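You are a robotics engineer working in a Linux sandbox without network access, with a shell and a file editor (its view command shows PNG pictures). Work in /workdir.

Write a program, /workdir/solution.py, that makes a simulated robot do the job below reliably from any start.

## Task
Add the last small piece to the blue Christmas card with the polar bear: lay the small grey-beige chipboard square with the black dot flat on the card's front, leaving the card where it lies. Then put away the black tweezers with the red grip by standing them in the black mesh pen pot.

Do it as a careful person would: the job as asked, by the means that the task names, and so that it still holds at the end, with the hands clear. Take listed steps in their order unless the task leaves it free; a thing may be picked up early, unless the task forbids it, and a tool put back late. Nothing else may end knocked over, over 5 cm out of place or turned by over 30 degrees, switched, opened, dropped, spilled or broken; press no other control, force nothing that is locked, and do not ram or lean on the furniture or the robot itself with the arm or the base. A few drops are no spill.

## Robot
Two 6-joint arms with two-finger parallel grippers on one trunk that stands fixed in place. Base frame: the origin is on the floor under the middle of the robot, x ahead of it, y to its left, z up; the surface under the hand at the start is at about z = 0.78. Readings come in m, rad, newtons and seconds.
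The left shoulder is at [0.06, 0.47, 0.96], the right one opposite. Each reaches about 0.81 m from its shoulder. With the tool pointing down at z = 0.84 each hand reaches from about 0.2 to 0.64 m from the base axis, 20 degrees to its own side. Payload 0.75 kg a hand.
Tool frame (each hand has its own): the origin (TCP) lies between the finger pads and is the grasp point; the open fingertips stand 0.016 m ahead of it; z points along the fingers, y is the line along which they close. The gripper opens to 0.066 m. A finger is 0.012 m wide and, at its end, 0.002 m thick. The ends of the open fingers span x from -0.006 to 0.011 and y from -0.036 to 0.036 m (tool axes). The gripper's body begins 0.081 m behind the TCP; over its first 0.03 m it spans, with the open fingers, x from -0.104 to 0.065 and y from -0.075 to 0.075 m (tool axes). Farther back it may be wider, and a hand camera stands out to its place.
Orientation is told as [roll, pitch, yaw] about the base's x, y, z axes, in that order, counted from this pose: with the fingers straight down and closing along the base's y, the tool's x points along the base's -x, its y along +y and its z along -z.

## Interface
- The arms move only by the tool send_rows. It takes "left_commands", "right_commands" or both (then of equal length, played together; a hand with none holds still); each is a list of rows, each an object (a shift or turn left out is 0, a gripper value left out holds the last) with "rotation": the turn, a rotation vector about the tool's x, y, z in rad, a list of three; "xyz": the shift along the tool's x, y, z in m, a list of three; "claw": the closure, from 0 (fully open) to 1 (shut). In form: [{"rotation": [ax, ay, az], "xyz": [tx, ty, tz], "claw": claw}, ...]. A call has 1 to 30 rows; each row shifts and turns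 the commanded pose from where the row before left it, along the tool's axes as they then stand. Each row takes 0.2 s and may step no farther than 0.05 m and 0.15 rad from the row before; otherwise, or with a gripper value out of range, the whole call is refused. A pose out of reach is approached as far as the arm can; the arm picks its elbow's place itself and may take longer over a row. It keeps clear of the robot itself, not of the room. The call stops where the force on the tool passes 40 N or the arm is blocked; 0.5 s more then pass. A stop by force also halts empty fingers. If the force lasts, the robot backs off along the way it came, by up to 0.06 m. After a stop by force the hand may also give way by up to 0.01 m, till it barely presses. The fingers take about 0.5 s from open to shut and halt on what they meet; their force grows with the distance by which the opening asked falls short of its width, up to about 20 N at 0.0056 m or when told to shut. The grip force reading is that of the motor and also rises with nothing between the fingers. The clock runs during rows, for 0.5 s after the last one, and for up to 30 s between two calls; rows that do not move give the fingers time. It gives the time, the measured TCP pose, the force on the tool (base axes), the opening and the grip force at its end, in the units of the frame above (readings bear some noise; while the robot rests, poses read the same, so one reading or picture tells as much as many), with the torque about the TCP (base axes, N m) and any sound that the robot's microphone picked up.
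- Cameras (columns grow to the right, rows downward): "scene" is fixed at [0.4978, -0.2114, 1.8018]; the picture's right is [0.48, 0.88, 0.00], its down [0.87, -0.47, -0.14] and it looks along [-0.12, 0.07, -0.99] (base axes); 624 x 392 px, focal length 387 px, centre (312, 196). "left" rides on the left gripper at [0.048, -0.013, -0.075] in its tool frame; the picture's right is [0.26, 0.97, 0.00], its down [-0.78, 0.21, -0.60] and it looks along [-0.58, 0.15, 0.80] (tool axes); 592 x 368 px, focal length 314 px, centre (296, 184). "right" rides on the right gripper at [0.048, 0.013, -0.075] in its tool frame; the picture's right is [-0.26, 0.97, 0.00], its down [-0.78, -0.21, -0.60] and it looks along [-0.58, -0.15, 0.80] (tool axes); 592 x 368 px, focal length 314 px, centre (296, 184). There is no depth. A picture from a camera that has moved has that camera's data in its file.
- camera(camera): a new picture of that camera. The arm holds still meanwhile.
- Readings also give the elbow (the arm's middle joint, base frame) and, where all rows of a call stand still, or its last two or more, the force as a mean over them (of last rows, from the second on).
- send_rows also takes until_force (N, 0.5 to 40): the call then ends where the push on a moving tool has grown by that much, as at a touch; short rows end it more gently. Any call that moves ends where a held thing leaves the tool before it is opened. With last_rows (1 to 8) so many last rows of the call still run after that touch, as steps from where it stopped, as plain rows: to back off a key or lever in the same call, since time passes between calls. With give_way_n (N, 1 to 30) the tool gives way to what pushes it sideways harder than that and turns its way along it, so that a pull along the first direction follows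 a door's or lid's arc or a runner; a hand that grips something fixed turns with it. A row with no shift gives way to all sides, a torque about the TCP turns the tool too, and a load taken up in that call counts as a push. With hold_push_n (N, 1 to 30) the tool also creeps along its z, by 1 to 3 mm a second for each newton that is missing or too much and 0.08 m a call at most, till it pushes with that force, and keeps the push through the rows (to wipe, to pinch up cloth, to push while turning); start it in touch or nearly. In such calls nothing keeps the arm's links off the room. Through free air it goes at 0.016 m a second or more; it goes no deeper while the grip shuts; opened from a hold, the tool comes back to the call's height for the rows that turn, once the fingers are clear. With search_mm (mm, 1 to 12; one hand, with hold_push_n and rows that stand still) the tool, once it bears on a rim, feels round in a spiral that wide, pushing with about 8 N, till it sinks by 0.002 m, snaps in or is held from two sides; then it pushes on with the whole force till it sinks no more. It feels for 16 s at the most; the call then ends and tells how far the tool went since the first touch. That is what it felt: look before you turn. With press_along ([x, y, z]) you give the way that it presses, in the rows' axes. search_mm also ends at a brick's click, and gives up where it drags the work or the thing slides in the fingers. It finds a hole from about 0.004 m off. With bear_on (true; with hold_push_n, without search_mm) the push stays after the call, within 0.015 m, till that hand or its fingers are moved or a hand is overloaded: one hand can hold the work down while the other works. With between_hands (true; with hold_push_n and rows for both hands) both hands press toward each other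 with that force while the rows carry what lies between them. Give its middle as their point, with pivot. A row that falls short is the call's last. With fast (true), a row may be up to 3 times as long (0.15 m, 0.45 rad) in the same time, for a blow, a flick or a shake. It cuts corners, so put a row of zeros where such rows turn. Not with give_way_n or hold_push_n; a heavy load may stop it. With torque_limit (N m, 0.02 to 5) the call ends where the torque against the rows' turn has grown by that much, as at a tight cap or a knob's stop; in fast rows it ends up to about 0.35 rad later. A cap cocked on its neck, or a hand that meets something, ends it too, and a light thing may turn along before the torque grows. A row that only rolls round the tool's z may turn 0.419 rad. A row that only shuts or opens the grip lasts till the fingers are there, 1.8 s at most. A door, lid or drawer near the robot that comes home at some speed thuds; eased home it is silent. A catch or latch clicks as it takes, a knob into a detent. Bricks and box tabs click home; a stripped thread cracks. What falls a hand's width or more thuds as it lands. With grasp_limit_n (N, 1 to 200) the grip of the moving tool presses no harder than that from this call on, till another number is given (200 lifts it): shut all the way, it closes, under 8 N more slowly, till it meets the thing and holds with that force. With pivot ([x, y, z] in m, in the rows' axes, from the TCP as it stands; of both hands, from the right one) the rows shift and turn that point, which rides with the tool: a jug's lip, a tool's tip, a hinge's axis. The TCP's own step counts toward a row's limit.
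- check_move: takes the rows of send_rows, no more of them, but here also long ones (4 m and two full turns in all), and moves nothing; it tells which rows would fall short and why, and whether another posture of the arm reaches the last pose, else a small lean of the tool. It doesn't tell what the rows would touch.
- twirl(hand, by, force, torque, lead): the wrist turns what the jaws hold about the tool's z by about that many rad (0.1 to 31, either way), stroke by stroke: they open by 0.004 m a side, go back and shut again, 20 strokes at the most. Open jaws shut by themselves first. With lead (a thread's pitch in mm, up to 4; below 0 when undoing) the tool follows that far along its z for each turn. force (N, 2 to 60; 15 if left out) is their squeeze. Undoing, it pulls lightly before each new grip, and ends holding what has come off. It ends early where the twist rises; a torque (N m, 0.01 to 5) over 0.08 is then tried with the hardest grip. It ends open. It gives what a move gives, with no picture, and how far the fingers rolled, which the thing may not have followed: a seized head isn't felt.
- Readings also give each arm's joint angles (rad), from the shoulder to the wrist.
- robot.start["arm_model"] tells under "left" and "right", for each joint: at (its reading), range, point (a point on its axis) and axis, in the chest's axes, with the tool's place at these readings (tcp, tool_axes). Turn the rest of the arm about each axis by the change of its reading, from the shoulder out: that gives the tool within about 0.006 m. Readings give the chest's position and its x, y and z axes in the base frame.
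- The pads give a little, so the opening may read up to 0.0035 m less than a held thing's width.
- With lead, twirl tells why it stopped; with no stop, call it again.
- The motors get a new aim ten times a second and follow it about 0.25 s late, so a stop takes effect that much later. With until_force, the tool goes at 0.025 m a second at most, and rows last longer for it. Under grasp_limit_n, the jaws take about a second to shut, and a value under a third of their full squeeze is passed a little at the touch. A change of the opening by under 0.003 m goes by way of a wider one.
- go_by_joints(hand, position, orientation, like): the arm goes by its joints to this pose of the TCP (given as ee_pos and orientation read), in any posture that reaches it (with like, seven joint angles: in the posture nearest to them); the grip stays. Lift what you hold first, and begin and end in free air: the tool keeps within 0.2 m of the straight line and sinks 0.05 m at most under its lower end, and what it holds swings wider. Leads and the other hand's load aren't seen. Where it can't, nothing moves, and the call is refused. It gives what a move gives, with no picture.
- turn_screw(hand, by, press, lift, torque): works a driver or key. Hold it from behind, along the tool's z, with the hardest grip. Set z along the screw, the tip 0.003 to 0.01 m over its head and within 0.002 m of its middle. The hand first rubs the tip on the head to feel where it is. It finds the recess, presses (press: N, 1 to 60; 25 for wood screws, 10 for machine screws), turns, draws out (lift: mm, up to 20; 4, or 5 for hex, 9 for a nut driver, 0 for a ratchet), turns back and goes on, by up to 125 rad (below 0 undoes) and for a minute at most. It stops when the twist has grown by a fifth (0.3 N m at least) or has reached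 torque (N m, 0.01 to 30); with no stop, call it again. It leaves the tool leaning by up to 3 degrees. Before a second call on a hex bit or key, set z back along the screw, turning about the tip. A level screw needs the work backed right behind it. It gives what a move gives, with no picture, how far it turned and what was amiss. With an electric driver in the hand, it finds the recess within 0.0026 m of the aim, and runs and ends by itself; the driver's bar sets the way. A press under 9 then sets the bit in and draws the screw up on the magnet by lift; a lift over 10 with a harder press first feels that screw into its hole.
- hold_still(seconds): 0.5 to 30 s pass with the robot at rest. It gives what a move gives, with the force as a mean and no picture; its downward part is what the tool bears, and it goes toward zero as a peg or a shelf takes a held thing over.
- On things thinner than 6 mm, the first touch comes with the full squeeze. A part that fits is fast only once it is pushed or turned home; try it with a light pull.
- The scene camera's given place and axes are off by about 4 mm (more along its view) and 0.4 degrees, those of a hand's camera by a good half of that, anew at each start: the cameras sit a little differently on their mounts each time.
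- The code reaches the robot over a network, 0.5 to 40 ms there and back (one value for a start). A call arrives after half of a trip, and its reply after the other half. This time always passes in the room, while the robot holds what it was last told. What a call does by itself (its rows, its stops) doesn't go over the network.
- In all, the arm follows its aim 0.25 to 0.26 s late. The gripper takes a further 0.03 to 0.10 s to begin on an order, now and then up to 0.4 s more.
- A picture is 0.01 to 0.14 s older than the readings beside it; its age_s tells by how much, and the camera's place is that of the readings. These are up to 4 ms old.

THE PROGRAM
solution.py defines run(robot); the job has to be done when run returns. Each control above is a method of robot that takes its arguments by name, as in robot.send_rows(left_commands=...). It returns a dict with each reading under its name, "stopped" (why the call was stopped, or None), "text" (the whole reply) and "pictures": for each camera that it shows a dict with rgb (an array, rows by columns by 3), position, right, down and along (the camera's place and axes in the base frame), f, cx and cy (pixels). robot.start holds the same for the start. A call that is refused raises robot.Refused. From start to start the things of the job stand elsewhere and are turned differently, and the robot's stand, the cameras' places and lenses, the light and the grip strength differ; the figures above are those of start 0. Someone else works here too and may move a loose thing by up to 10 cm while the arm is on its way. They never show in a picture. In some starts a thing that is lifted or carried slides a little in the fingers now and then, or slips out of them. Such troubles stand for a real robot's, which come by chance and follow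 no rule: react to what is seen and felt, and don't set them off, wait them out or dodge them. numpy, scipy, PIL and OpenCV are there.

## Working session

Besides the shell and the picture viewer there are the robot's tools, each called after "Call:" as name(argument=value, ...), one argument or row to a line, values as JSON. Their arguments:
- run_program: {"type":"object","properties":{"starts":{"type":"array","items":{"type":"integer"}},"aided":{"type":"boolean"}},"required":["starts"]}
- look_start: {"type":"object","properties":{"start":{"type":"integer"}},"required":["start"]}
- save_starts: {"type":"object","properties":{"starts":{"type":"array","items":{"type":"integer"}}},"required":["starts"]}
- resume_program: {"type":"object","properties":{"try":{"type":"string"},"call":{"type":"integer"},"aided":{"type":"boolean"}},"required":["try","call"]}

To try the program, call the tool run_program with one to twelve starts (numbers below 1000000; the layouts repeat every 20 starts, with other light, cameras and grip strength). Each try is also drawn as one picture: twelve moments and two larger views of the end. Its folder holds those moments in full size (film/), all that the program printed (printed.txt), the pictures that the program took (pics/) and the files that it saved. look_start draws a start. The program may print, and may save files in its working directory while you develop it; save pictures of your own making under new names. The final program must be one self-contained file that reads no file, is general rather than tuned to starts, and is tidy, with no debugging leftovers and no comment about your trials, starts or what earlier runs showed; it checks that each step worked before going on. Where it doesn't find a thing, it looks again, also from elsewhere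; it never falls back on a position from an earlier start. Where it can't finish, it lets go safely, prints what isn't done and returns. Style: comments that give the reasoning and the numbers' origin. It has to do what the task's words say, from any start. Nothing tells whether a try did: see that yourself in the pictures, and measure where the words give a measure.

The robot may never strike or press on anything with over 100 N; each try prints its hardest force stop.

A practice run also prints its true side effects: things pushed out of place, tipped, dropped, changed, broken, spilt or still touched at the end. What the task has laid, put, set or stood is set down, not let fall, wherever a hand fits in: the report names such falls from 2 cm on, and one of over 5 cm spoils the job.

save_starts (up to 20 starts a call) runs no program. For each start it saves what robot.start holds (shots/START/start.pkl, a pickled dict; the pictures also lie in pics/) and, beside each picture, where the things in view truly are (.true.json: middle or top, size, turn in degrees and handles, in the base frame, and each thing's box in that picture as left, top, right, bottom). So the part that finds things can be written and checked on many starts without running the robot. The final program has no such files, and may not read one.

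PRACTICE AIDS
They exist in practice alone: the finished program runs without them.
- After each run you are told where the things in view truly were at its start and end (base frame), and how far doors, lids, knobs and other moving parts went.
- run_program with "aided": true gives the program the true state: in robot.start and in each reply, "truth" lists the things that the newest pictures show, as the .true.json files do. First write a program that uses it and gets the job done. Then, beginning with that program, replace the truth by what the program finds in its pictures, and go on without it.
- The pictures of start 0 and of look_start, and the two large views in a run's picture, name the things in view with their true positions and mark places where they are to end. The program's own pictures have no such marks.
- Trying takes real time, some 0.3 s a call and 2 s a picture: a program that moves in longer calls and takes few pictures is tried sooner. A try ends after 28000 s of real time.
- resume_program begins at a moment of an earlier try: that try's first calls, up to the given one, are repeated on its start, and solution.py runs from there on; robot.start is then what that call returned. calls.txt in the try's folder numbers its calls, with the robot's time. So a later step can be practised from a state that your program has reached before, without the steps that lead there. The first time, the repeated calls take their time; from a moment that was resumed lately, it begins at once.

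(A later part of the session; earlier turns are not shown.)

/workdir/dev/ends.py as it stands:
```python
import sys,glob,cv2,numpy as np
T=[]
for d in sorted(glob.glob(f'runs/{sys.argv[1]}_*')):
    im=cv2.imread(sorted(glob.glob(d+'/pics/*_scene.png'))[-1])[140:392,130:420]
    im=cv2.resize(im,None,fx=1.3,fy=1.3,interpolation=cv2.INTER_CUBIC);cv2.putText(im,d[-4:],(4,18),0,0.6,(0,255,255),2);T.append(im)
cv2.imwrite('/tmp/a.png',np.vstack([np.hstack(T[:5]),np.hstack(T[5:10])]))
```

```bash
cd /workdir; python3 dev/ends.py 083; grep -c "held thing left" runs/08[23]_*/printed.txt | grep -v ":0"; grep -l "Not done" runs/08[23]_*/printed.txt; cmp solution.py runs/083_start1019/solution.py && echo same
```

```text
runs/082_start1000/printed.txt:1
runs/082_start1002/printed.txt:2
runs/082_start1006/printed.txt:1
runs/082_start1009/printed.txt:5
runs/083_start1010/printed.txt:2
runs/083_start1013/printed.txt:1
runs/083_start1015/printed.txt:1
runs/083_start1016/printed.txt:1
runs/083_start1017/printed.txt:1
same
```

View /tmp/a.png

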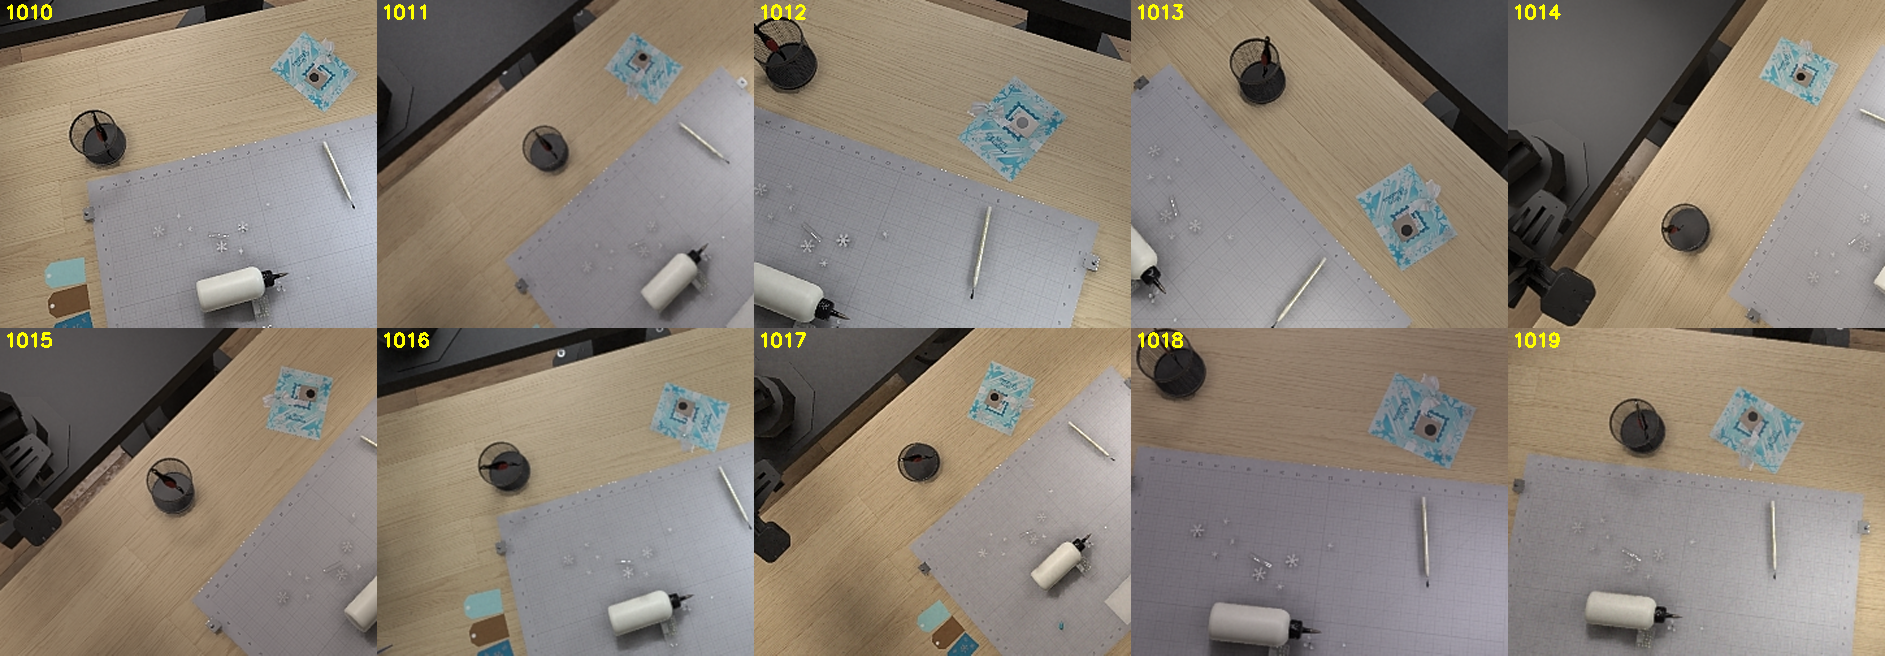

